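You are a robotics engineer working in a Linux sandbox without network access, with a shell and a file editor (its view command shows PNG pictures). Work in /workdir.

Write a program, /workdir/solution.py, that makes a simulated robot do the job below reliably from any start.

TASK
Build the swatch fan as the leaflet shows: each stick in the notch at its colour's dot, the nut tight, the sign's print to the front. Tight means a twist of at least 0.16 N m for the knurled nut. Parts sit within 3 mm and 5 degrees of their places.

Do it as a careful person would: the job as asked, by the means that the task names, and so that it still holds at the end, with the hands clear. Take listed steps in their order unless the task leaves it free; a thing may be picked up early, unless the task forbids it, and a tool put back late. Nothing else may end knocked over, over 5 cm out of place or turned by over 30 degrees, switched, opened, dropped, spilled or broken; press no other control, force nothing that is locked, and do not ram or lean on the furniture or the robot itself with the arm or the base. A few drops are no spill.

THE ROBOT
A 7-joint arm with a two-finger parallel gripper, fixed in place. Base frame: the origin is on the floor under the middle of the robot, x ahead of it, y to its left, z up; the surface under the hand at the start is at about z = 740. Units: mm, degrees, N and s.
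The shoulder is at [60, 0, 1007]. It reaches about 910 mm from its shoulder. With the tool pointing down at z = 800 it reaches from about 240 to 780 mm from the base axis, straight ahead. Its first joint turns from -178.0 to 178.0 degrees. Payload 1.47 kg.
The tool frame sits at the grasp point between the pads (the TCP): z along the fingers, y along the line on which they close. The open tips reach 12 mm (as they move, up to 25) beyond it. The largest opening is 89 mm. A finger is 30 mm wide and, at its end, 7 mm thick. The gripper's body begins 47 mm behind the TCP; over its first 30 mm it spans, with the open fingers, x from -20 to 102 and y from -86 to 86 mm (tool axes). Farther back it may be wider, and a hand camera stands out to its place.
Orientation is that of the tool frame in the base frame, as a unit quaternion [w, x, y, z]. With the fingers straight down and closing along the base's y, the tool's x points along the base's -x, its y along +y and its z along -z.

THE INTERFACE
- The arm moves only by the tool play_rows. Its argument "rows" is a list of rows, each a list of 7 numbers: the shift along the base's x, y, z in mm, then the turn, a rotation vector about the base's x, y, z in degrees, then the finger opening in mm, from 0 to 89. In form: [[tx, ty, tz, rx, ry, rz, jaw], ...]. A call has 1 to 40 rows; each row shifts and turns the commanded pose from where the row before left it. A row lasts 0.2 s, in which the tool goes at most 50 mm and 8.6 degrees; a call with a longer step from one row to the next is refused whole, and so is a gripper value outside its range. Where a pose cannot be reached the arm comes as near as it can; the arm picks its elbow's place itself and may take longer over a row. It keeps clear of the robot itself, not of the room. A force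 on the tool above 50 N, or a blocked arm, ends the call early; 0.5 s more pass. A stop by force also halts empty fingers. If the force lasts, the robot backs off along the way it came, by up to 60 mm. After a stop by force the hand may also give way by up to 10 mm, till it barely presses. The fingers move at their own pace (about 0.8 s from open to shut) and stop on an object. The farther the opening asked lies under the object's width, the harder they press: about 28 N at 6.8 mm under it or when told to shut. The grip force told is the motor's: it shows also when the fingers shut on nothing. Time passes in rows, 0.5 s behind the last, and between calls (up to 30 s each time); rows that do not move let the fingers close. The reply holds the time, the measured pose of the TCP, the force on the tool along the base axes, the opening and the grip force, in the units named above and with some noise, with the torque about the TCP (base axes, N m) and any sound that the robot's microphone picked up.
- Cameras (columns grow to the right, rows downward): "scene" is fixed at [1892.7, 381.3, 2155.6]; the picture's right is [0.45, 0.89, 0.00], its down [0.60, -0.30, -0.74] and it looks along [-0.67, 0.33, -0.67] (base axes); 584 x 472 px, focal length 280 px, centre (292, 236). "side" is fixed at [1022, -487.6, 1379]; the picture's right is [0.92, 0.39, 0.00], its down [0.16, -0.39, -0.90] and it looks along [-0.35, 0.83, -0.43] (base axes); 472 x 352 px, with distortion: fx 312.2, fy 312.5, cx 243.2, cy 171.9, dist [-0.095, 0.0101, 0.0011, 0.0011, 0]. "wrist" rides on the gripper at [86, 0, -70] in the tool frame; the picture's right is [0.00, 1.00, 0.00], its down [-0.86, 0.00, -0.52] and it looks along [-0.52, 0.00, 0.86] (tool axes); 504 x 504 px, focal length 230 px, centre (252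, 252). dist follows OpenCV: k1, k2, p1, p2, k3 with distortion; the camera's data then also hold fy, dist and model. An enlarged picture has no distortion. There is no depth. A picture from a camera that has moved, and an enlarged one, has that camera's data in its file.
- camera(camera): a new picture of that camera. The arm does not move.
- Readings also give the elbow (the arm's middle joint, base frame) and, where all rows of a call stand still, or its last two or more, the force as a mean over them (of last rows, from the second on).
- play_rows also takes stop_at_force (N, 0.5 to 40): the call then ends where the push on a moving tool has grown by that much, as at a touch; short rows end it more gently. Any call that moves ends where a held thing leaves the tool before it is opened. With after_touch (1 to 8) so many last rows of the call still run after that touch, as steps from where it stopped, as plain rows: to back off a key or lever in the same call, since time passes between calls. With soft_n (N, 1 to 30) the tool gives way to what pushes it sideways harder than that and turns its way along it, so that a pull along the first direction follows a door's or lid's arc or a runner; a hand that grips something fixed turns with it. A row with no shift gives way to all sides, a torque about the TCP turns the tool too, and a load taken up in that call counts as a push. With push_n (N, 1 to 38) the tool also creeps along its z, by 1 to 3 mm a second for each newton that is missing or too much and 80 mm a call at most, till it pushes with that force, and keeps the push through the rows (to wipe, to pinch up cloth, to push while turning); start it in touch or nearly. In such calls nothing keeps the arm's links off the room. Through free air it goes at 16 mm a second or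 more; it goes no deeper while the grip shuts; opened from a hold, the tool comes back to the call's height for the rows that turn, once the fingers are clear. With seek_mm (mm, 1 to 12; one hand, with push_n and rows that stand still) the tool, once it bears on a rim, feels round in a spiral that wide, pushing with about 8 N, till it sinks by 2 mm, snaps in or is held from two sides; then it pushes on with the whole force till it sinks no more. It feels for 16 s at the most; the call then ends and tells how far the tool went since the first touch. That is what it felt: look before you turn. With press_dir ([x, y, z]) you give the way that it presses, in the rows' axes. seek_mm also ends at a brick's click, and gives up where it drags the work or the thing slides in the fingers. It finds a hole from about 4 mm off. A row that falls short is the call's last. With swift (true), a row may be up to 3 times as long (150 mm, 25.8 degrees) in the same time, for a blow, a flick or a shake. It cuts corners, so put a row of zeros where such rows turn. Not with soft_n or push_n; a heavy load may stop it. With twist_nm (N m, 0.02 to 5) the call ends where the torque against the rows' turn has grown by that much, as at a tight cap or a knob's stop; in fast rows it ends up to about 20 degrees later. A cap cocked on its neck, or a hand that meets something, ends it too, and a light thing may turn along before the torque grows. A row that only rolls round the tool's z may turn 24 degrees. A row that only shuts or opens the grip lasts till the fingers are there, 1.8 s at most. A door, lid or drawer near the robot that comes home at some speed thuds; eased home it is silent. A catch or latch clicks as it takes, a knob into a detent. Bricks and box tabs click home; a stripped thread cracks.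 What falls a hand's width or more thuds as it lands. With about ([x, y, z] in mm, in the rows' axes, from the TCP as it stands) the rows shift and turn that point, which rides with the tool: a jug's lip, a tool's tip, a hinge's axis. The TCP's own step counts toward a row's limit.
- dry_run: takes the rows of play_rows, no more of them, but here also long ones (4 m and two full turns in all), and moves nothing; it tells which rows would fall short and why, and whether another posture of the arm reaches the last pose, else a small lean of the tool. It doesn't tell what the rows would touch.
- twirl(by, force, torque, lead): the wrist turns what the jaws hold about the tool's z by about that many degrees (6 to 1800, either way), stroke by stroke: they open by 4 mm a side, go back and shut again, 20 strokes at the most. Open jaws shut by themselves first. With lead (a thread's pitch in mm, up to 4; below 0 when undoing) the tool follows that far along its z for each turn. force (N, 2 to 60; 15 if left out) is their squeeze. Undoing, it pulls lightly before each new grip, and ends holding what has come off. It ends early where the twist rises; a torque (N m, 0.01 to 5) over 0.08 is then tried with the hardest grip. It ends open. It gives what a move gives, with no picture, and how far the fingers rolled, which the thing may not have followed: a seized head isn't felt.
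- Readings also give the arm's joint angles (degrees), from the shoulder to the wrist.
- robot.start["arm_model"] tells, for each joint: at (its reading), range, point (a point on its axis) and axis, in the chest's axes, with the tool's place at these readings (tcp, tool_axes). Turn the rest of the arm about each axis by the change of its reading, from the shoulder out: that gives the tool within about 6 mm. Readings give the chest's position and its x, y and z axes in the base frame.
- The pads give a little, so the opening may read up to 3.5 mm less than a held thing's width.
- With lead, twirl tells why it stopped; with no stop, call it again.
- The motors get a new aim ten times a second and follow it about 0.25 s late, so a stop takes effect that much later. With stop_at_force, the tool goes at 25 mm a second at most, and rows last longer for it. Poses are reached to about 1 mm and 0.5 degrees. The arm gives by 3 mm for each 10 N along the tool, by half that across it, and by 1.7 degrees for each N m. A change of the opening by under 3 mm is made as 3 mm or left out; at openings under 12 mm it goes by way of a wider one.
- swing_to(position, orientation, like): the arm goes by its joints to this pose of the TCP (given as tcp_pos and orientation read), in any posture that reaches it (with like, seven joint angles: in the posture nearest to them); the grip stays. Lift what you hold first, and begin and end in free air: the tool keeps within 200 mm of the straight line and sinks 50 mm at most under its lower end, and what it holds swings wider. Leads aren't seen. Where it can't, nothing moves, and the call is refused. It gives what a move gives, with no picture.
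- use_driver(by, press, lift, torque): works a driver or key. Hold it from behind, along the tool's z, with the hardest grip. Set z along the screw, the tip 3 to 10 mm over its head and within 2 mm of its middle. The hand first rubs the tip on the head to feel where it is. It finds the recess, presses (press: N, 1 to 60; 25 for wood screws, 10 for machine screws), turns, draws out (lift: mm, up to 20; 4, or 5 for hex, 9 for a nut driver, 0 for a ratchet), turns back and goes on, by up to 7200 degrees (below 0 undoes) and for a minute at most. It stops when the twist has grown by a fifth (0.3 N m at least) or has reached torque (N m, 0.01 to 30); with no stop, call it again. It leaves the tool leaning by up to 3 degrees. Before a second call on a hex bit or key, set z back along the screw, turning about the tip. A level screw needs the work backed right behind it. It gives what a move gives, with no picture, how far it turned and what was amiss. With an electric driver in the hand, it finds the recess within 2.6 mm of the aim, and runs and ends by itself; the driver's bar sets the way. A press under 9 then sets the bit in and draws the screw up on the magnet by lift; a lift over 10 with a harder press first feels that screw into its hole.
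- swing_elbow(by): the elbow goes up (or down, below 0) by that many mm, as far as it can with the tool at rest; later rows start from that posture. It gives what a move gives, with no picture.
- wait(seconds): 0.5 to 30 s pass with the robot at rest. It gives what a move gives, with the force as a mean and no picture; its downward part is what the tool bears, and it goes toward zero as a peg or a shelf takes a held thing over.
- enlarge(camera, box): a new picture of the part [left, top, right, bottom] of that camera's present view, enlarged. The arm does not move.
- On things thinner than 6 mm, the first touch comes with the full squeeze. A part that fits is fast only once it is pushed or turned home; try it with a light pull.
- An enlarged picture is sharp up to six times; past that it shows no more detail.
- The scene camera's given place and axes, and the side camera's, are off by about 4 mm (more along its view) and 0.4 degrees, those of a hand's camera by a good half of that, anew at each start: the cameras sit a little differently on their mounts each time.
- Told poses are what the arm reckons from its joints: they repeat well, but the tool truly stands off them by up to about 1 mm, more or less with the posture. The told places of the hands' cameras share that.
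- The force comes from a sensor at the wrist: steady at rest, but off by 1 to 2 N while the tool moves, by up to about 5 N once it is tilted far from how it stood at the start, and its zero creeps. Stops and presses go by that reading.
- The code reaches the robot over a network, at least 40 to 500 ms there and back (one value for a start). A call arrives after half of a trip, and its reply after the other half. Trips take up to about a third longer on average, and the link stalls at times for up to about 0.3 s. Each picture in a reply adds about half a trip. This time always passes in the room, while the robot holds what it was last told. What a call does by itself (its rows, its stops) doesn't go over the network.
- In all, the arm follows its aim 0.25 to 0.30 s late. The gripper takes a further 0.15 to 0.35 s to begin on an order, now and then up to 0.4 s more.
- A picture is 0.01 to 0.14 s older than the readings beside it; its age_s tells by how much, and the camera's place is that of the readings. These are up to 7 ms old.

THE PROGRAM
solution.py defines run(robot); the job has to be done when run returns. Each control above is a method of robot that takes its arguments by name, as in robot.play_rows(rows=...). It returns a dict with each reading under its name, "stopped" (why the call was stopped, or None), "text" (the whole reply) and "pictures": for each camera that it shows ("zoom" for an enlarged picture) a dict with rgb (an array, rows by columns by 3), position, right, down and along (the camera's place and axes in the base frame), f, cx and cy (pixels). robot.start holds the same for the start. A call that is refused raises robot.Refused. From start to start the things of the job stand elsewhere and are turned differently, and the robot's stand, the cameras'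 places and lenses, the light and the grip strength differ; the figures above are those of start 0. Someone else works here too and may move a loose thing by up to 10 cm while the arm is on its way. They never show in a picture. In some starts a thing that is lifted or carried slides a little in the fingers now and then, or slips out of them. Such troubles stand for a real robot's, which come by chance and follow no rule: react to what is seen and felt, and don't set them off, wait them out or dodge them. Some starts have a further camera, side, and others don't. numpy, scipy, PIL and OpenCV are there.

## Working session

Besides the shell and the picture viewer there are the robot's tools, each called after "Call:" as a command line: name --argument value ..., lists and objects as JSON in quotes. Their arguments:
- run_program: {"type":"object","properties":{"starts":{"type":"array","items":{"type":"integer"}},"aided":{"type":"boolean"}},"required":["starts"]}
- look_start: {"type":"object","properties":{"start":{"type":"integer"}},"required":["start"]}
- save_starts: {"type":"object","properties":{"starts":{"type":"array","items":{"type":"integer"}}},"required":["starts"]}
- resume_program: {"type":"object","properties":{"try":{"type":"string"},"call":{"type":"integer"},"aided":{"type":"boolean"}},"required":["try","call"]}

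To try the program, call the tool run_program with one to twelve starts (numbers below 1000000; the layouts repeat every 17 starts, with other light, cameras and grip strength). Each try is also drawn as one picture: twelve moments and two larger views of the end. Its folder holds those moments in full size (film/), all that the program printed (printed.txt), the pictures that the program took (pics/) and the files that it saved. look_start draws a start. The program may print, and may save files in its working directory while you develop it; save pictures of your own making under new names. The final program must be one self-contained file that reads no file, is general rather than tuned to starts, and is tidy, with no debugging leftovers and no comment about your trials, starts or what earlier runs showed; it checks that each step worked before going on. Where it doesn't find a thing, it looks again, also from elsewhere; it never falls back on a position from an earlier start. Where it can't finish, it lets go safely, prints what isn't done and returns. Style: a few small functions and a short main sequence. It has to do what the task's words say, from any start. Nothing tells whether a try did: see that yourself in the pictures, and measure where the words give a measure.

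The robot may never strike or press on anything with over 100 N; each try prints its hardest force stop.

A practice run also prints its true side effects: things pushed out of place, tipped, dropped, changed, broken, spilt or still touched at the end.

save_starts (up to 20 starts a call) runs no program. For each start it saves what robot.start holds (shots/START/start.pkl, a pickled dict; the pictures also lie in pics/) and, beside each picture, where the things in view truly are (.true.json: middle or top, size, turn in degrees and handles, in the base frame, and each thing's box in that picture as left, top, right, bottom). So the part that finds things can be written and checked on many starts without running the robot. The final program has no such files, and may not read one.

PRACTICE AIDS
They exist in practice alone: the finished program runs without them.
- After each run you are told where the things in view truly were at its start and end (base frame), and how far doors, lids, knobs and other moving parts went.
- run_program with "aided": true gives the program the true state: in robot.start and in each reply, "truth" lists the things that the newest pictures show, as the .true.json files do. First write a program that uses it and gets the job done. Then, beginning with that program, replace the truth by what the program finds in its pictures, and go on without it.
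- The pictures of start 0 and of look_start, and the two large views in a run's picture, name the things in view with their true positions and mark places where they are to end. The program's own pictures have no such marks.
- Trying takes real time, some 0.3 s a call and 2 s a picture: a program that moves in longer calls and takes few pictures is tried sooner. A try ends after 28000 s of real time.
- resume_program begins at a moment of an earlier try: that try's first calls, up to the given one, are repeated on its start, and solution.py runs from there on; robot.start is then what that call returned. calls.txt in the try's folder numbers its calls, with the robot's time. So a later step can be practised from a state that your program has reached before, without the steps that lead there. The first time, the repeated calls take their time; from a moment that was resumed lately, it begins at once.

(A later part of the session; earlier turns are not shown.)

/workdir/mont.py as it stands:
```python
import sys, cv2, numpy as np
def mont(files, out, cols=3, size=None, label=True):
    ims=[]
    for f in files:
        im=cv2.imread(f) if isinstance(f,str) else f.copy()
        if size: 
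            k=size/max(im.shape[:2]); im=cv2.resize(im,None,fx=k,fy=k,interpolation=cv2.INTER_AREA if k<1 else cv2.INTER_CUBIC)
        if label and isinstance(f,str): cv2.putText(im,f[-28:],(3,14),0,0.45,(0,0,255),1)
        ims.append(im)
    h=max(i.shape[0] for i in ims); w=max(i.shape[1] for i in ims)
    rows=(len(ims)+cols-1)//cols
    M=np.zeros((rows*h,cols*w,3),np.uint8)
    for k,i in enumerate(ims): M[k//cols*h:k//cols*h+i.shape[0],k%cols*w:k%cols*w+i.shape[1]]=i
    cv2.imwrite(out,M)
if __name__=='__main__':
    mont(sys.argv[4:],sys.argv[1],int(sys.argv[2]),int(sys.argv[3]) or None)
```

Call:
run_program --starts '[4]' --aided true

```text
start 4: the program ran to its end; ended at 11 s after 14 calls; force stops 0; side effects: none; picture: runs/002_start4/film.png
truly, at the start (base frame, mm): swatch fan stand middle [449.0, 24.0, 787.0], turned -87.0 degrees; spacer collar middle [351.0, 310.0, 746.0], turned 150.0 degrees; white swatch stick middle [544.0, -209.0, 760.0], turned -95.0 degrees; beige swatch stick middle [512.0, 373.0, 760.0], turned -89.0 degrees; yellow swatch stick middle [532.0, -343.0, 760.0], turned -95.0 degrees; orange swatch stick middle [514.0, 283.0, 760.0], turned -89.0 degrees; red swatch stick middle [536.0, -298.0, 760.0], turned -95.0 degrees; pink swatch stick middle [510.0, 463.0, 760.0], turned -89.0 degrees; purple swatch stick middle [514.0, 238.0, 760.0], turned -89.0 degrees; blue swatch stick middle [528.0, -388.0, 760.0], turned -95.0 degrees; teal swatch stick middle [511.0, 418.0, 760.0], turned -89.0 degrees; green swatch stick middle [548.0, -164.0, 760.0], turned -95.0 degrees; brown swatch stick middle [513.0, 328.0, 760.0], turned -89.0 degrees; black swatch stick middle [540.0, -254.0, 760.0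], turned -95.0 degrees; cover disc middle [403.0, 349.0, 759.0], turned -89.0 degrees; steel washer middle [404.0, 269.0, 761.0], turned -89.0 degrees
truly, at the end (base frame, mm): swatch fan stand middle [449.0, 24.0, 787.0], turned -87.0 degrees; spacer collar middle [351.0, 310.0, 746.0], turned 150.0 degrees; white swatch stick middle [544.0, -209.0, 760.0], turned -95.0 degrees; beige swatch stick middle [512.0, 373.0, 760.0], turned -89.0 degrees; yellow swatch stick middle [532.0, -343.0, 760.0], turned -95.0 degrees; orange swatch stick middle [514.0, 283.0, 760.0], turned -89.0 degrees; red swatch stick middle [536.0, -298.0, 760.0], turned -95.0 degrees; pink swatch stick middle [510.0, 463.0, 760.0], turned -89.0 degrees; purple swatch stick middle [514.0, 238.0, 760.0], turned -89.0 degrees; blue swatch stick middle [528.0, -388.0, 760.0], turned -95.0 degrees; teal swatch stick middle [511.0, 418.0, 760.0], turned -89.0 degrees; green swatch stick middle [548.0, -164.0, 760.0], turned -95.0 degrees; brown swatch stick middle [513.0, 328.0, 760.0], turned -89.0 degrees; black swatch stick middle [540.0, -254.0, 760.0], turned -95.0 degrees; cover disc middle [403.0, 349.0, 759.0], turned -89.0 degrees; shade sign middle [426.0, -306.0, 765.0], turned -95.0 degrees
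43.0, 760.0], 'size': [18.0, 145.0, 7.0], 'yaw': -95.0, 'tilt': 0, 'foot_top_z': [757.0, 764.0]}, {'name': 'orange swatch stick', 'centre': [514.0, 283.0, 760.0], 'size': [18.0, 145.0, 7.0], 'yaw': -89.0, 'tilt': 0, 'foot_top_z': [757.0, 764.0]}, {'name': 'red swatch stick', 'centre': [536.0, -298.0, 760.0], 'size': [18.0, 145.0, 7.0], 'yaw': -95.0, 'tilt': 0, 'foot_top_z': [757.0, 764.0]}, {'name': 'pink swatch stick', 'centre': [510.0, 463.0, 760.0], 'size': [18.0, 145.0, 7.0], 'yaw': -89.0, 'tilt': 0, 'foot_top_z': [757.0, 764.0]}, {'name': 'purple swatch stick', 'centre': [514.0, 238.0, 760.0], 'size': [18.0, 145.0, 7.0], 'yaw': -89.0, 'tilt': 0, 'foot_top_z': [757.0, 764.0]}, {'name': 'blue swatch stick', 'centre': [528.0, -388.0, 760.0], 'size': [18.0, 145.0, 7.0], 'yaw': -95.0, 'tilt': 0, 'foot_top_z': [757.0, 764.0]}, {'name': 'teal swatch stick', 'centre': [511.0, 418.0, 760.0], 'size': [18.0, 145.0, 7.0], 'yaw': -89.0, 'tilt': 0, 'foot_top_z': [757.0, 764.0]}, {'name': 'green swatch stick', 'centre': [548.0, -164.0, 760.0], 'size': [18.0, 145.0, 7.0], 'yaw': -95.0, 'tilt': 0, 'foot_top_z': [757.0, 764.0]}, {'name': 'brown swatch stick', 'centre': [513.0, 328.0, 760.0], 'size': [18.0, 145.0, 7.0], 'yaw': -89.0, 'tilt': 0, 'foot_top_z': [757.0, 764.0]}, {'name': 'black swatch stick', 'centre': [540.0, -254.0, 760.0], 'size': [18.0, 145.0, 7.0], 'yaw': -95.0, 'tilt': 0, 'foot_top_z': [757.0, 764.0]}, {'name': 'cover disc', 'centre': [403.0, 349.0, 759.0], 'size': [36.0, 36.0, 5.0], 'yaw': -89.0, 'tilt': 0, 'foot_top_z': [757.0, 762.0]}, {'name': 'steel washer', 'centre': [404.0, 269.0, 761.0], 'size': [18.0, 18.0, 2.0], 'yaw': -89.0, 'tilt': 0, 'foot_top_z': [760.0, 762.0]}], 'pictures': {}}
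taken
3.88 times; it has an f, cx and cy of its own {'zoom': {'position': array([ 331. ,   23.9, 1008.8]), 'right': array([ 3.0e-04,  1.0e+00, -3.9e-03]), 'down': array([0.4078, 0.0034, 0.9131]), 'along': array([ 0.9131, -0.0019, -0.4078]), 'f': 891.1, 'cx': -224.9, 'cy': -69.8, 'age_s': 0.084, 'rgb': (504, 504, 3)}}
time: 10.0
tcp_pos: [440.3, 24.5, 899.8]
orientation: [0.001, -0.002, 1.0, 0.0]
force: [-0.7, -0.2, -0.2]
mean force: [-0.41, -0.07, -0.17]
torque: [0.04, -0.11, 0.0]
grip_width: 88.7
finger_force: 0.0
joint angles: [93.6, 69.1, -108.5, 135.5, 62.6, 87.3, 135.2]
elbow: [93.0, 270.0, 1126.9]
joints allow a turn about the tool's z of: [40.0, -350.0]
chest position: [0.1, -0.0, 1006.8]
chest axes: [[1.0, 0.0, 0.0], [0.0, 1.0, 0.0], [0.0, 0.0, 1.0]] []
```

```bash
cd /workdir && ls runs/002_start4 runs/002_start4/pics; cat runs/002_start4/calls.txt; cut -c1-900 runs/002_start4/printed.txt | head -30; cd runs/002_start4; python3 ../../mont.py ../../v/a.png 3 0 leaf00_zoom.png leaf01_zoom.png leaf02_zoom.png leaf10_zoom.png leaf11_zoom.png leaf12_zoom.png leaf20_zoom.png leaf21_zoom.png leaf22_zoom.png; python3 ../../mont.py ../../v/b.png 3 0 leaf_wrist.png stand_wrist.png standz_zoom.png
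```

```text
runs/002_start4:
calls.txt
film
film.png
leaf00_zoom.png
leaf01_zoom.png
leaf02_zoom.png
leaf10_zoom.png
leaf11_zoom.png
leaf12_zoom.png
leaf20_zoom.png
leaf21_zoom.png
leaf22_zoom.png
leaf_wrist.png
pics
printed.txt
solution.py
stand_wrist.png
standz_zoom.png

runs/002_start4/pics:
000_scene.json
000_scene.png
000_side.json
000_side.png
000_wrist.json
000_wrist.png
002_wrist.json
002_wrist.png
003_zoom.json
003_zoom.png
004_zoom.json
004_zoom.png
005_zoom.json
005_zoom.png
006_zoom.json
006_zoom.png
007_zoom.json
007_zoom.png
009_zoom.json
009_zoom.png
010_zoom.json
010_zoom.png
011_zoom.json
011_zoom.png
012_zoom.json
012_zoom.png
014_wrist.json
014_wrist.png
016_zoom.json
016_zoom.png
1 2.2 s play_rows
2 2.5 s camera
3 3.1 s enlarge
4 3.7 s enlarge
5 4.2 s enlarge
6 4.8 s enlarge
7 5.3 s enlarge
8 5.9 s enlarge
9 6.5 s enlarge
10 7.0 s enlarge
11 7.6 s enlarge
12 10.0 s play_rows
13 10.4 s camera
14 10.9 s enlarge
[{"name": "swatch fan stand", "centre": [449.0, 24.0, 787.0], "size": [224.0, 176.0, 94.0], "yaw": -87.0, "tilt": 0, "foot_top_z": [740.0, 834.0]}, {"name": "spacer collar", "centre": [351.0, 310.0, 746.0], "size": [22.0, 22.0, 12.0], "yaw": 150.0, "tilt": 0, "foot_top_z": [740.0, 752.0]}, {"name": "white swatch stick", "centre": [544.0, -209.0, 760.0], "size": [18.0, 145.0, 7.0], "yaw": -95.0, "tilt": 0, "foot_top_z": [757.0, 764.0]}, {"name": "beige swatch stick", "centre": [512.0, 373.0, 760.0], "size": [18.0, 145.0, 7.0], "yaw": -89.0, "tilt": 0, "foot_top_z": [757.0, 764.0]}, {"name": "yellow swatch stick", "centre": [532.0, -343.0, 760.0], "size": [18.0, 145.0, 7.0], "yaw": -95.0, "tilt": 0, "foot_top_z": [757.0, 764.0]}, {"name": "orange swatch stick", "centre": [514.0, 283.0, 760.0], "size": [18.0, 145.0, 7.0], "yaw": -89.0, "tilt": 0, "foot_top_z":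 [757.0, 764.0]}, {"name": "red
time: 2.2
tcp_pos: [440.4, 24.1, 999.8]
orientation: [0.301, -0.001, 0.954, -0.002]
force: [-1.6, 0.5, 0.4]
mean force: [-1.57, 0.64, 0.48]
torque: [-0.06, -0.16, -0.04]
grip_width: 88.7
finger_force: 0.1
joint angles: [112.5, 83.9, -127.6, 154.4, 78.6, 75.5, 131.5]
elbow: [-12.1, 281.9, 1069.9]
joints allow a turn about the tool's z of: [40.0, -60.0]
chest position: [0.1, -0.0, 1006.8]
chest axes: [[1.0, 0.0, 0.0], [0.0, 1.0, 0.0], [0.0, 0.0, 1.0]] []
{'stopped': None, 'text': "time: 2.2\ntcp_pos: [440.4, 24.1, 999.8]\norientation: [0.301, -0.001, 0.954, -0.002]\nforce: [-1.6, 0.5, 0.4]\nmean force: [-1.57, 0.64, 0.48]\ntorque: [-0.06, -0.16, -0.04]\ngrip_width: 88.7\nfinger_force: 0.1\njoint angles: [112.5, 83.9, -127.6, 154.4, 78.6, 75.5, 131.5]\nelbow: [-12.1, 281.9, 1069.9]\njoints allow a turn about the tool's z of: [40.0, -60.0]\nchest position: [0.1, -0.0, 1006.8]\nchest axes: [[1.0, 0.0, 0.0], [0.0, 1.0, 0.0], [0.0, 0.0, 1.0]]", 'time': 2.2, 'tcp_pos': [440.4, 24.1, 999.8], 'orientation': [0.301, -0.001, 0.954, -0.002], 'force': [-1.6, 0.5, 0.4], 'mean force': [-1.57, 0.64, 0.48], 'torque': [-0.06, -0.16, -0.04], 'grip_width': 88.7, 'finger_force': 0.1, 'joint angles': [112.5, 83.9, -127.6, 154.4, 78.6, 75.5, 131.5], 'elbow': [-12.1, 281.9, 1069.9], "joints allow a turn about the tool's z of": [40.0, -60.0], 'chest position': 
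taken
3.88 times; it has an f, cx and cy of its own {'zoom': {'position': array([ 331. ,   23.9, 1008.8]), 'right': array([ 3.0e-04,  1.0e+00, -3.9e-03]), 'down': array([0.4078, 0.0034, 0.9131]), 'along': array([ 0.9131, -0.0019, -0.4078]), 'f': 891.1, 'cx': -224.9, 'cy': -69.8, 'age_s': 0.084, 'rgb': (504, 504, 3)}}
time: 10.0
tcp_pos: [440.3, 24.5, 899.8]
orientation: [0.001, -0.002, 1.0, 0.0]
force: [-0.7, -0.2, -0.2]
mean force: [-0.41, -0.07, -0.17]
torque: [0.04, -0.11, 0.0]
grip_width: 88.7
finger_force: 0.0
joint angles: [93.6, 69.1, -108.5, 135.5, 62.6, 87.3, 135.2]
elbow: [93.0, 270.0, 1126.9]
joints allow a turn about the tool's z of: [40.0, -350.0]
chest position: [0.1, -0.0, 1006.8]
chest axes: [[1.0, 0.0, 0.0], [0.0, 1.0, 0.0], [0.0, 0.0, 1.0]] []
```

View /workdir/v/b.png

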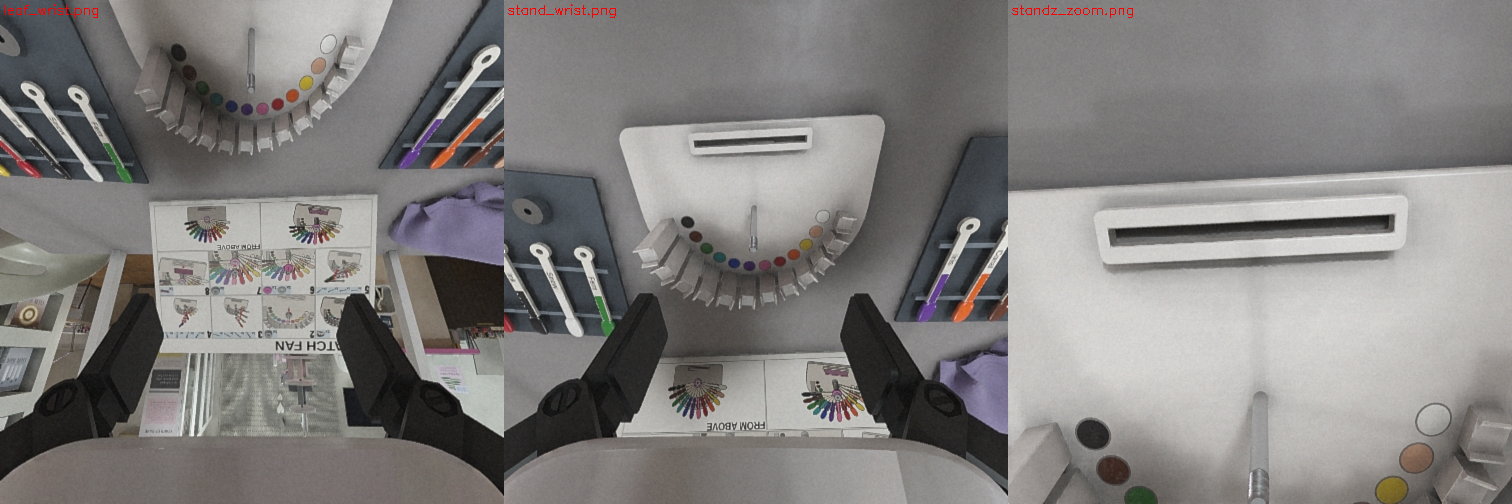

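```bash
cd /workdir && cat > solution.py <<'E'
import numpy as np, cv2, pickle, json
from scipy.spatial.transform import Rotation as Rot

def quat(q): return Rot.from_quat([q[1],q[2],q[3],q[0]])
DOWN=Rot.from_matrix(np.diag([-1.,1,-1]))
def run(robot):
    p=np.array(robot.start['tcp_pos']); R=quat(robot.start['orientation'])
    st={'p':p,'R':R}
    def go(p,R,jaw=89):
        d=np.array(p,float)-st['p']; rv=np.degrees((R*st['R'].inv()).as_rotvec())
        n=int(max(1,np.ceil(max(np.linalg.norm(d)/30,np.linalg.norm(rv)/8))))
        r=robot.play_rows(rows=[list(d/n)+list(rv/n)+[jaw]]*n+[[0]*6+[jaw]]*2)
        st['p']=np.array(p,float); st['R']=R
        print(r['tcp_pos'],r['joint angles'],r['stopped'])
        return r
    def save(n,r):
        for k,v in r['pictures'].items():
            cv2.imwrite(f'{n}_{k}.png',v['rgb'][::-1,::-1,::-1])
    r=go([580,24,1020],Rot.from_euler('y',-40,degrees=True)*DOWN)
    r=robot.camera(camera='wrist'); save('leaf',r)
    for i in range(3):
        for j in range(3):
            r=robot.enlarge(camera='wrist',box=[70+j*120,i*100+20,70+j*120+125,i*100+145]); save(f'leaf{i}{j}',r)
E
```

```text
(no output)
```

Call:
run_program --starts '[4]'

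```text
start 4: the program ran to its end; ended at 8 s after 11 calls; force stops 0; side effects: none; picture: runs/003_start4/film.png
truly, at the start (base frame, mm): swatch fan stand middle [449.0, 24.0, 787.0], turned -87.0 degrees; spacer collar middle [351.0, 310.0, 746.0], turned 150.0 degrees; white swatch stick middle [544.0, -209.0, 760.0], turned -95.0 degrees; beige swatch stick middle [512.0, 373.0, 760.0], turned -89.0 degrees; yellow swatch stick middle [532.0, -343.0, 760.0], turned -95.0 degrees; orange swatch stick middle [514.0, 283.0, 760.0], turned -89.0 degrees; red swatch stick middle [536.0, -298.0, 760.0], turned -95.0 degrees; pink swatch stick middle [510.0, 463.0, 760.0], turned -89.0 degrees; purple swatch stick middle [514.0, 238.0, 760.0], turned -89.0 degrees; blue swatch stick middle [528.0, -388.0, 760.0], turned -95.0 degrees; teal swatch stick middle [511.0, 418.0, 760.0], turned -89.0 degrees; green swatch stick middle [548.0, -164.0, 760.0], turned -95.0 degrees; brown swatch stick middle [513.0, 328.0, 760.0], turned -89.0 degrees; black swatch stick middle [540.0, -254.0, 760.0], turned -95.0 degrees; cover disc middle [403.0, 349.0, 759.0], turned -89.0 degrees; steel washer middle [404.0, 269.0, 761.0], turned -89.0 degrees
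truly, at the end (base frame, mm): swatch fan stand middle [449.0, 24.0, 787.0], turned -87.0 degrees; spacer collar middle [351.0, 310.0, 746.0], turned 150.0 degrees; white swatch stick middle [544.0, -209.0, 760.0], turned -95.0 degrees; beige swatch stick middle [512.0, 373.0, 760.0], turned -89.0 degrees; yellow swatch stick middle [532.0, -343.0, 760.0], turned -95.0 degrees; orange swatch stick middle [514.0, 283.0, 760.0], turned -89.0 degrees; red swatch stick middle [536.0, -298.0, 760.0], turned -95.0 degrees; pink swatch stick middle [510.0, 463.0, 760.0], turned -89.0 degrees; purple swatch stick middle [514.0, 238.0, 760.0], turned -89.0 degrees; blue swatch stick middle [528.0, -388.0, 760.0], turned -95.0 degrees; teal swatch stick middle [511.0, 418.0, 760.0], turned -89.0 degrees; green swatch stick middle [548.0, -164.0, 760.0], turned -95.0 degrees; brown swatch stick middle [513.0, 328.0, 760.0], turned -89.0 degrees; black swatch stick middle [540.0, -254.0, 760.0], turned -95.0 degrees; cover disc middle [403.0, 349.0, 759.0], turned -89.0 degrees; shade sign middle [426.0, -306.0, 765.0], turned -95.0 degrees
[579.8, 24.3, 1019.7] [93.7, 69.4, -112.8, 132.7, 89.4, 63.9, 129.7] None
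```

```bash
cd /workdir/runs/003_start4; python3 -c "
import sys; sys.path.insert(0,'/workdir')
from mont import mont
mont([f'leaf{i}{j}_zoom.png' for i in (2,1,0) for j in (2,1,0)],'/workdir/v/a.png',3,None,False)"
```

```text
(no output)
```

View /workdir/v/a.png

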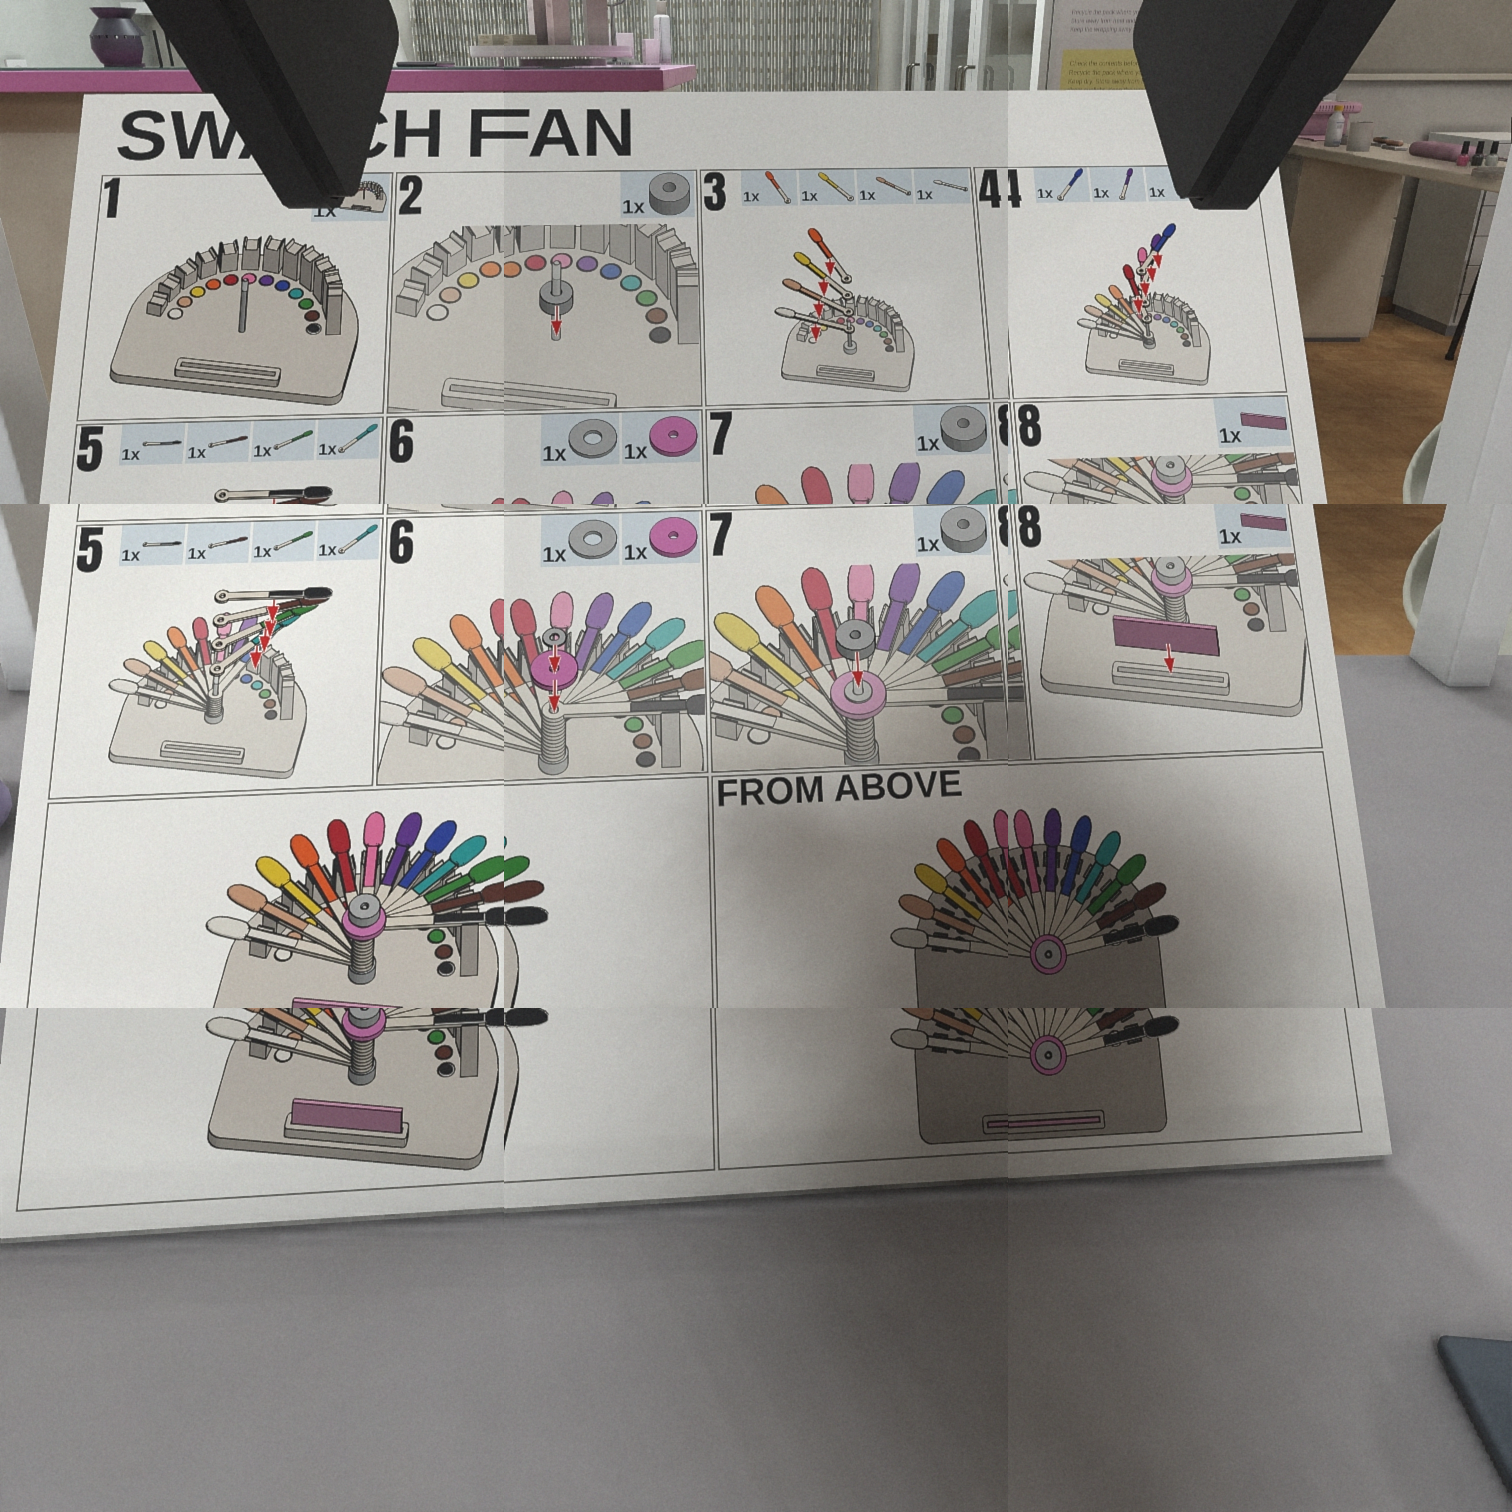

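```bash
cd /workdir && cat > devhead.py <<'E'
import numpy as np, cv2, pickle, json
from scipy.spatial.transform import Rotation as Rot
def quat(q): return Rot.from_quat([q[1],q[2],q[3],q[0]])
DOWN=Rot.from_matrix(np.diag([-1.,1,-1]))
def ori(yaw=0,pitch=0,roll=0):
    return Rot.from_euler('z',yaw,degrees=True)*Rot.from_euler('y',pitch,degrees=True)*Rot.from_euler('x',roll,degrees=True)*DOWN
class Dev:
    def __init__(s,robot):
        s.r=robot; s.p=np.array(robot.start['tcp_pos']); s.R=quat(robot.start['orientation']); s.jaw=89; s.last=robot.start
    def go(s,p=None,R=None,jaw=None,step=30,settle=2,**kw):
        p=s.p if p is None else np.array(p,float); R=s.R if R is None else R
        if jaw is not None: s.jaw=jaw
        d=p-s.p; rv=np.degrees((R*s.R.inv()).as_rotvec())
        n=int(max(1,np.ceil(max(np.linalg.norm(d)/step,np.linalg.norm(rv)/8))))
        r=s.r.play_rows(rows=[list(d/n)+list(rv/n)+[s.jaw]]*n+[[0]*6+[s.jaw]]*settle,**kw)
        s.p=p; s.R=R; s.last=r
        if r['stopped']: s.p=np.array(r['tcp_pos']); s.R=quat(r['orientation'])
        print('go',np.round(p,1),r['tcp_pos'],r['joint angles'],r['stopped'],r['force'],r['grip_width'],r['finger_force'])
        return r
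    def save(s,n,r):
        v=list(r['pictures'].values())[0]
        cv2.imwrite(f'{n}.png',v['rgb'][:,:,::-1])
        d={k:x for k,x in v.items()}; d['tcp']=s.last['tcp_pos']; d['q']=s.last['orientation']; d['truth']=r.get('truth')
        pickle.dump(d,open(f'{n}.pkl','wb')); return v
    def pic(s,n,cam='wrist'): return s.save(n,s.r.camera(camera=cam))
    def px(s,X):
        q=s.R.inv().apply(np.array(X,float)-s.p)-[86,0,-70]
        z=q@[-0.5184,0,0.8552]
        return 252+230*q[1]/z, 252+230*(q@[-0.8552,0,-0.5184])/z, z
    def zoom(s,n,X,size):
        u,v,z=s.px(X); h=max(42,min(252,115*size/z))
        u=np.clip(u,h,504-h); v=np.clip(v,h,504-h)
        return s.save(n,s.r.enlarge(camera='wrist',box=[int(u-h),int(v-h),int(u+h),int(v+h)]))
    def aim(s,X,R,dist,down=0,**kw):
        a=np.radians(31.2+down)
        return s.go(np.array(X)-R.apply(np.array([86,0,-70])+dist*np.array([-np.sin(a),0,np.cos(a)])),R,**kw)
E
cat devhead.py > solution.py; cat >> solution.py <<'E'
def run(robot):
    d=Dev(robot)
    post=[450,24,790]
    d.go([520,24,900],ori(0)); d.pic('s0'); d.zoom('s0a',[500,24,760],130); d.zoom('s0b',[480,90,760],110); d.zoom('s0c',[480,-45,760],110); d.zoom('s0d',[450,24,820],40)
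    d.go([400,24,880],ori(0,-15)); d.pic('s1'); d.zoom('s1a',[520,24,780],130); d.zoom('s1b',[480,95,770],110); d.zoom('s1c',[480,-55,780],110); d.zoom('s1d',[450,24,820],40)
    d.go([400,24,1000],ori(0))
    for k,(n,X,sz) in enumerate([('washer',[404,269,761],50),('disc',[403,349,759],60),('collar',[351,310,746],50),('stickA',[465,283,760],70),('stickB',[560,283,760],80),('nut',[441,-186,755],50),('sign',[426,-306,765],110)]):
        d.go([d.p[0],d.p[1],900],ori(0))
        d.go([X[0]+60,X[1],900],ori(0))
        d.go([X[0]+70,X[1],830],ori(0)); d.zoom(n+'0',X,sz)
        d.go([X[0]-50,X[1],825],ori(0)); d.zoom(n+'1',X,sz); d.pic(n+'2')
E
```

```text
(no output)
```

Call:
run_program --starts '[4]' --aided true

```text
start 4: the program ran to its end; ended at 85 s after 62 calls; force stops 0; side effects: none; picture: runs/004_start4/film.png
truly, at the start (base frame, mm): swatch fan stand middle [449.0, 24.0, 787.0], turned -87.0 degrees; spacer collar middle [351.0, 310.0, 746.0], turned 150.0 degrees; white swatch stick middle [544.0, -209.0, 760.0], turned -95.0 degrees; beige swatch stick middle [512.0, 373.0, 760.0], turned -89.0 degrees; yellow swatch stick middle [532.0, -343.0, 760.0], turned -95.0 degrees; orange swatch stick middle [514.0, 283.0, 760.0], turned -89.0 degrees; red swatch stick middle [536.0, -298.0, 760.0], turned -95.0 degrees; pink swatch stick middle [510.0, 463.0, 760.0], turned -89.0 degrees; purple swatch stick middle [514.0, 238.0, 760.0], turned -89.0 degrees; blue swatch stick middle [528.0, -388.0, 760.0], turned -95.0 degrees; teal swatch stick middle [511.0, 418.0, 760.0], turned -89.0 degrees; green swatch stick middle [548.0, -164.0, 760.0], turned -95.0 degrees; brown swatch stick middle [513.0, 328.0, 760.0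], turned -89.0 degrees; black swatch stick middle [540.0, -254.0, 760.0], turned -95.0 degrees; cover disc middle [403.0, 349.0, 759.0], turned -89.0 degrees; steel washer middle [404.0, 269.0, 761.0], turned -89.0 degrees
truly, at the end (base frame, mm): swatch fan stand middle [449.0, 24.0, 787.0], turned -87.0 degrees; spacer collar middle [351.0, 310.0, 746.0], turned 150.0 degrees; white swatch stick middle [544.0, -209.0, 760.0], turned -95.0 degrees; beige swatch stick middle [512.0, 373.0, 760.0], turned -89.0 degrees; yellow swatch stick middle [532.0, -343.0, 760.0], turned -95.0 degrees; orange swatch stick middle [514.0, 283.0, 760.0], turned -89.0 degrees; red swatch stick middle [536.0, -298.0, 760.0], turned -95.0 degrees; pink swatch stick middle [510.0, 463.0, 760.0], turned -89.0 degrees; purple swatch stick middle [514.0, 238.0, 760.0], turned -89.0 degrees; blue swatch stick middle [528.0, -388.0, 760.0], turned -95.0 degrees; teal swatch stick middle [511.0, 418.0, 760.0], turned -89.0 degrees; green swatch stick middle [548.0, -164.0, 760.0], turned -95.0 degrees; brown swatch stick middle [513.0, 328.0, 760.0], turned -89.0 degrees; black swatch stick middle [540.0, -254.0, 760.0], turned -95.0 degrees; cover disc middle [403.0, 349.0, 759.0], turned -89.0 degrees; shade sign middle [426.0, -306.0, 765.0], turned -95.0 degrees
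6, 120.5, 175.2] None [-0.1, 0.1, 0.2] 88.7 0.1
go [353. 349. 900.] [412.4, 347.2, 972.1] [101.5, 90.6, -122.2, 103.6, 82.3, 121.4, 174.9] None [-0.8, 0.3, -0.3] 88.7 0.0
go [411. 310. 900.] [469.8, 308.7, 971.9] [92.6, 88.2, -120.0, 99.6, 82.4, 119.2, 169.4] None [-0.6, 0.2, 0.3] 88.7 0.1
go [421. 310. 830.] [479.9, 308.5, 902.3] [94.1, 95.1, -114.6, 104.5, 88.9, 115.1, 169.3] None [-0.7, -0.4, -0.4] 88.7 0.2
go [301. 310. 825.] [360.0, 308.1, 896.6] [115.2, 100.5, -116.5, 124.2, 83.7, 117.8, 170.8] None [-0.7, 0.1, 0.3] 88.7 0.1
go [301. 310. 900.] [359.5, 308.4, 971.9] [111.0, 92.8, -124.4, 116.7, 75.7, 121.7, 169.9] None [-0.4, -0.1, 0.3] 88.7 0.1
go [525. 283. 900.] [583.7, 281.2, 972.5] [73.0, 80.4, -112.2, 78.0, 84.6, 113.6, 170.9] None [-0.5, -0.5, 0.2] 88.7 0.0
go [535. 283. 830.] [593.8, 281.0, 901.9] [74.6, 86.7, -107.9, 82.9, 88.8, 108.2, 169.8] None [-1.1, 0.3, 0.6] 88.7 0.0
go [415. 283. 825.] [473.4, 281.0, 897.2] [96.8, 92.5, -111.6, 109.8, 84.8, 111.2, 165.5] None [0.1, 0.2, 0.3] 88.7 0.1
go [415. 283. 900.] [473.9, 281.2, 972.2] [93.3, 85.5, -118.0, 102.5, 78.5, 116.1, 165.9] None [-0.7, -0.1, 0.1] 88.7 0.2
go [620. 283. 900.] [629.7, 282.0, 971.3] [62.5, 78.0, -109.1, 63.3, 87.3, 112.5, 175.5] None [-0.8, -0.3, 0.1] 88.7 0.1
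go [630. 283. 830.] [639.2, 282.2, 901.5] [64.6, 84.4, -105.8, 68.8, 90.3, 106.8, 173.9] None [-0.9, -0.1, 0.4] 88.7 0.1
go [510. 283. 825.] [518.9, 281.7, 896.0] [89.0, 90.3, -109.9, 100.9, 86.4, 109.6, 166.4] None [-0.2, -0.1, 0.1] 88.7 0.1
go [510. 283. 900.] [519.5, 281.7, 971.8] [85.4, 83.4, -115.6, 93.5, 81.0, 115.0, 167.3] None [-0.7, -0.3, 0.2] 88.7 0.0
go [ 501. -186.  900.] [509.4, -186.7, 971.8] [44.8, 72.7, -110.0, 106.6, 67.1, 103.1, 111.2] None [-1.2, -0.4, 0.1] 88.7 0.0
go [ 511. -186.  830.] [519.6, -186.6, 901.5] [45.6, 78.2, -103.5, 110.9, 73.9, 98.0, 110.9] None [-0.2, 0.0, 0.5] 88.7 0.1
go [ 391. -186.  825.] [399.4, -186.4, 896.2] [55.9, 80.7, -109.7, 133.7, 69.5, 97.2, 98.0] None [-0.2, -0.7, 0.3] 88.7 0.1
go [ 391. -186.  900.] [399.5, -186.1, 972.1] [53.6, 75.9, -118.7, 126.3, 60.9, 103.2, 98.9] None [-0.7, -0.3, -0.4] 88.7 0.0
go [ 486. -306.  900.] [494.2, -306.5, 971.2] [26.0, 67.7, -103.3, 96.5, 65.9, 99.6, 103.5] None [-0.5, -0.2, 0.1] 88.7 0.1
go [ 496. -306.  830.] [503.8, -306.6, 901.3] [27.0, 72.6, -97.5, 101.0, 71.4, 93.6, 102.9] None [-0.6, -0.3, 0.7] 88.7 0.0
go [ 376. -306.  825.] [384.1, -306.8, 897.1] [33.8, 73.6, -103.7, 122.3, 68.8, 92.2, 87.8] None [-0.5, -0.8, 0.4] 88.7 0.0
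```

```bash
cd /workdir/runs/004_start4; head -12 printed.txt; python3 ../../mont.py ../../v/a.png 3 0 s0.png s0a.png s0b.png s0c.png s0d.png s1.png s1a.png s1b.png s1c.png
```

```text
go [520.  24. 900.] [520.0, 23.9, 899.7] [79.8, 64.4, -99.4, 119.8, 63.2, 85.0, 139.0] None [-0.4, -0.3, 0.2] 88.7 0.1
go [400.  24. 880.] [400.6, 24.3, 880.2] [113.1, 76.1, -112.4, 156.7, 75.3, 75.3, 132.5] None [-0.8, 0.2, 0.4] 88.7 0.0
go [ 400.   24. 1000.] [399.9, 23.7, 1000.4] [100.4, 65.2, -125.4, 132.0, 47.9, 96.2, 137.9] None [-0.9, -0.3, 0.5] 88.7 0.1
go [400.  24. 900.] [400.1, 23.9, 899.8] [102.2, 68.3, -112.7, 143.0, 59.1, 85.3, 136.0] None [-0.3, 0.0, 0.6] 88.7 0.0
go [464. 269. 900.] [463.4, 269.2, 900.0] [104.8, 71.2, -100.3, 113.8, 68.5, 91.4, 169.0] None [-0.7, -0.3, -0.2] 88.7 0.0
go [474. 269. 830.] [473.9, 268.9, 829.4] [102.8, 75.3, -92.2, 115.5, 75.5, 85.6, 167.5] None [-0.6, -0.4, 0.3] 88.7 0.0
go [354. 269. 825.] [354.5, 268.3, 825.5] [120.1, 110.0, -107.9, 135.3, 92.4, 116.4, 168.6] None [-0.3, 0.0, 0.3] 88.7 0.0
go [354. 269. 900.] [354.0, 268.8, 900.3] [118.0, 97.2, -115.7, 130.3, 78.6, 114.0, 166.8] None [-0.3, -0.4, 0.3] 88.7 0.1
go [463. 349. 900.] [462.5, 347.4, 899.9] [95.7, 97.8, -116.8, 102.1, 92.4, 117.8, 175.4] None [-0.7, 0.0, 0.0] 88.7 0.1
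go [473. 349. 830.] [462.5, 347.2, 900.0] [95.7, 97.8, -116.8, 102.2, 92.4, 117.8, 175.4] None [-0.5, 0.1, 0.0] 88.7 0.1
go [353. 349. 825.] [412.2, 347.4, 896.8] [103.8, 101.8, -118.4, 110.9, 91.6, 120.5, 175.2] None [-0.1, 0.1, 0.2] 88.7 0.1
go [353. 349. 900.] [412.4, 347.2, 972.1] [101.5, 90.6, -122.2, 103.6, 82.3, 121.4, 174.9] None [-0.8, 0.3, -0.3] 88.7 0.0
```

View /workdir/v/a.png

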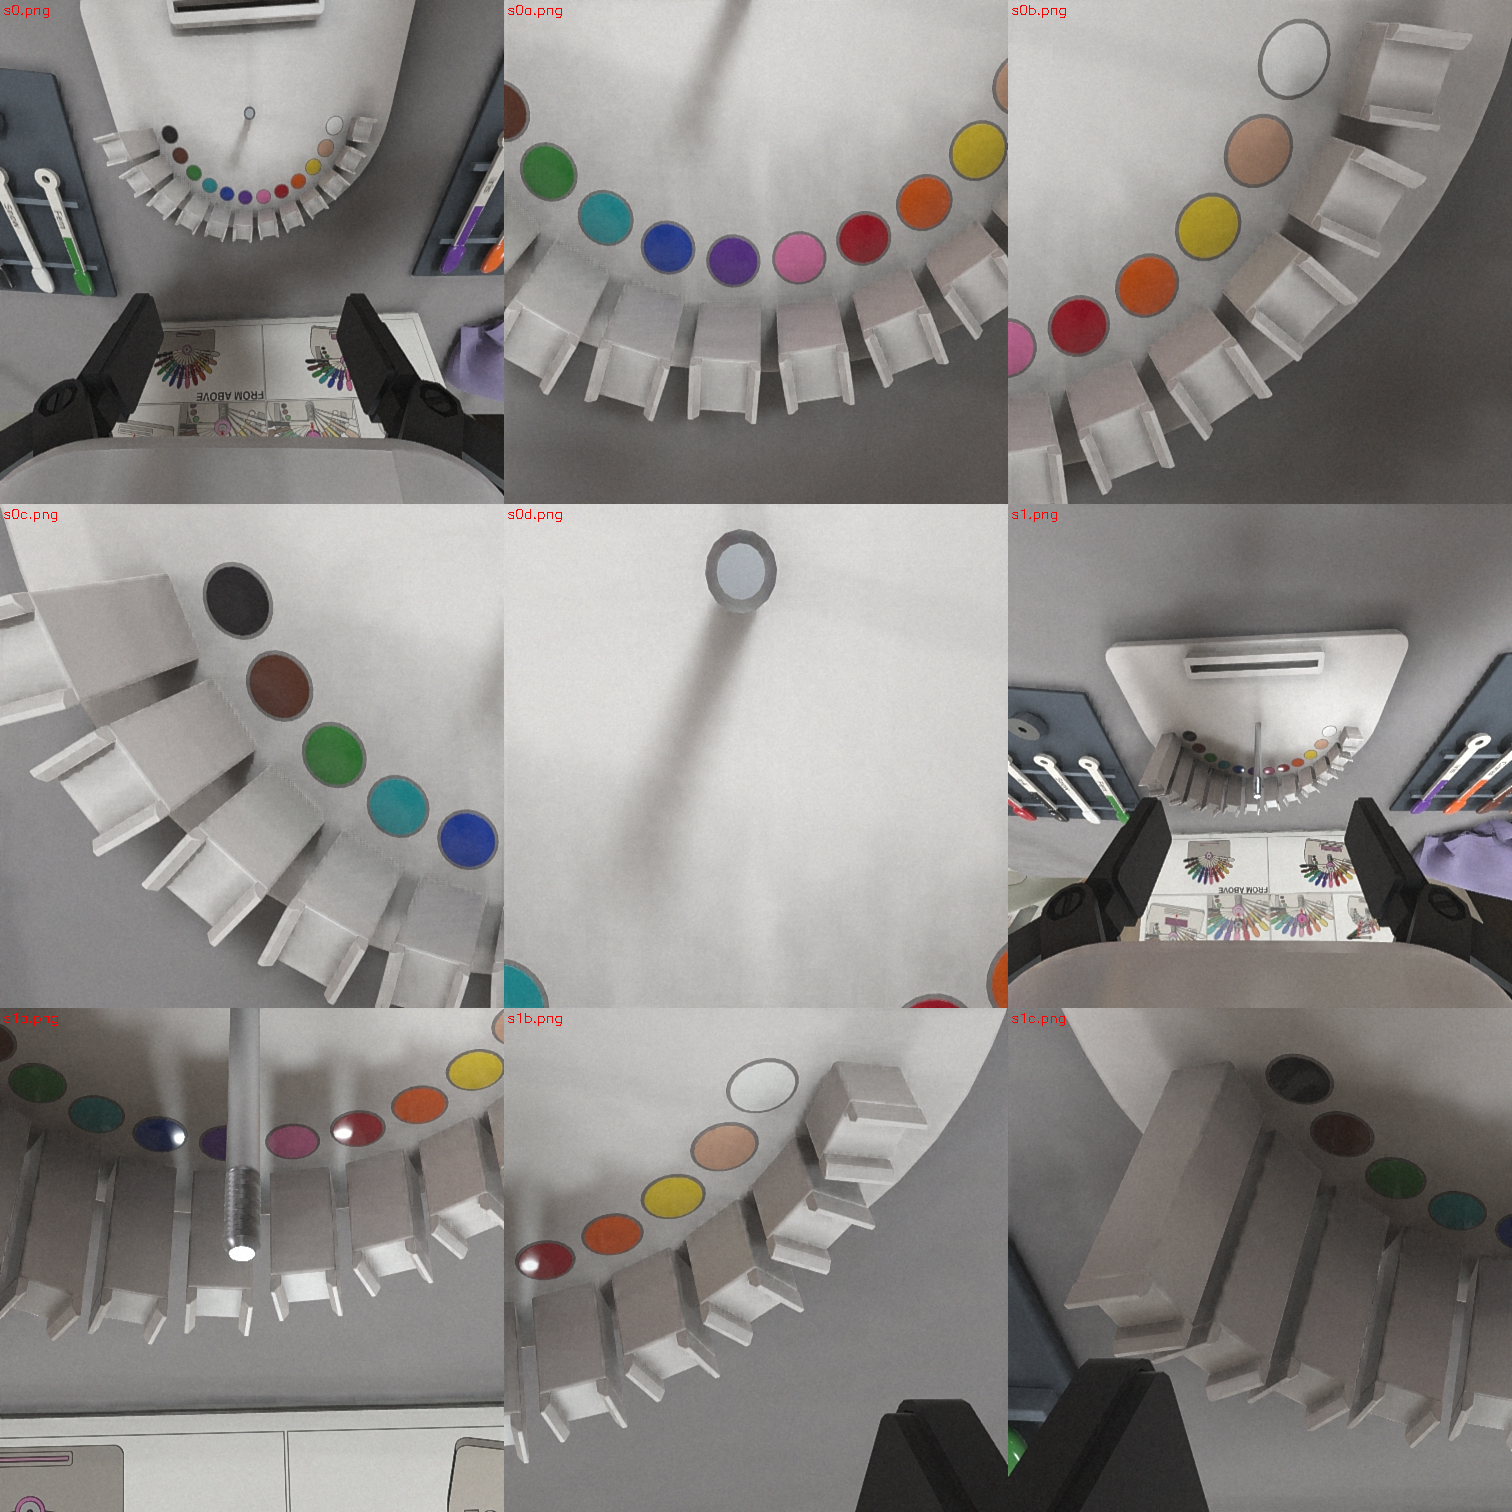

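```bash
cd /workdir/runs/004_start4; python3 ../../mont.py ../../v/a.png 3 0 washer0.png washer1.png washer2.png disc2.png collar2.png stickA2.png stickB2.png nut2.png sign2.png
```

```text
(no output)
```

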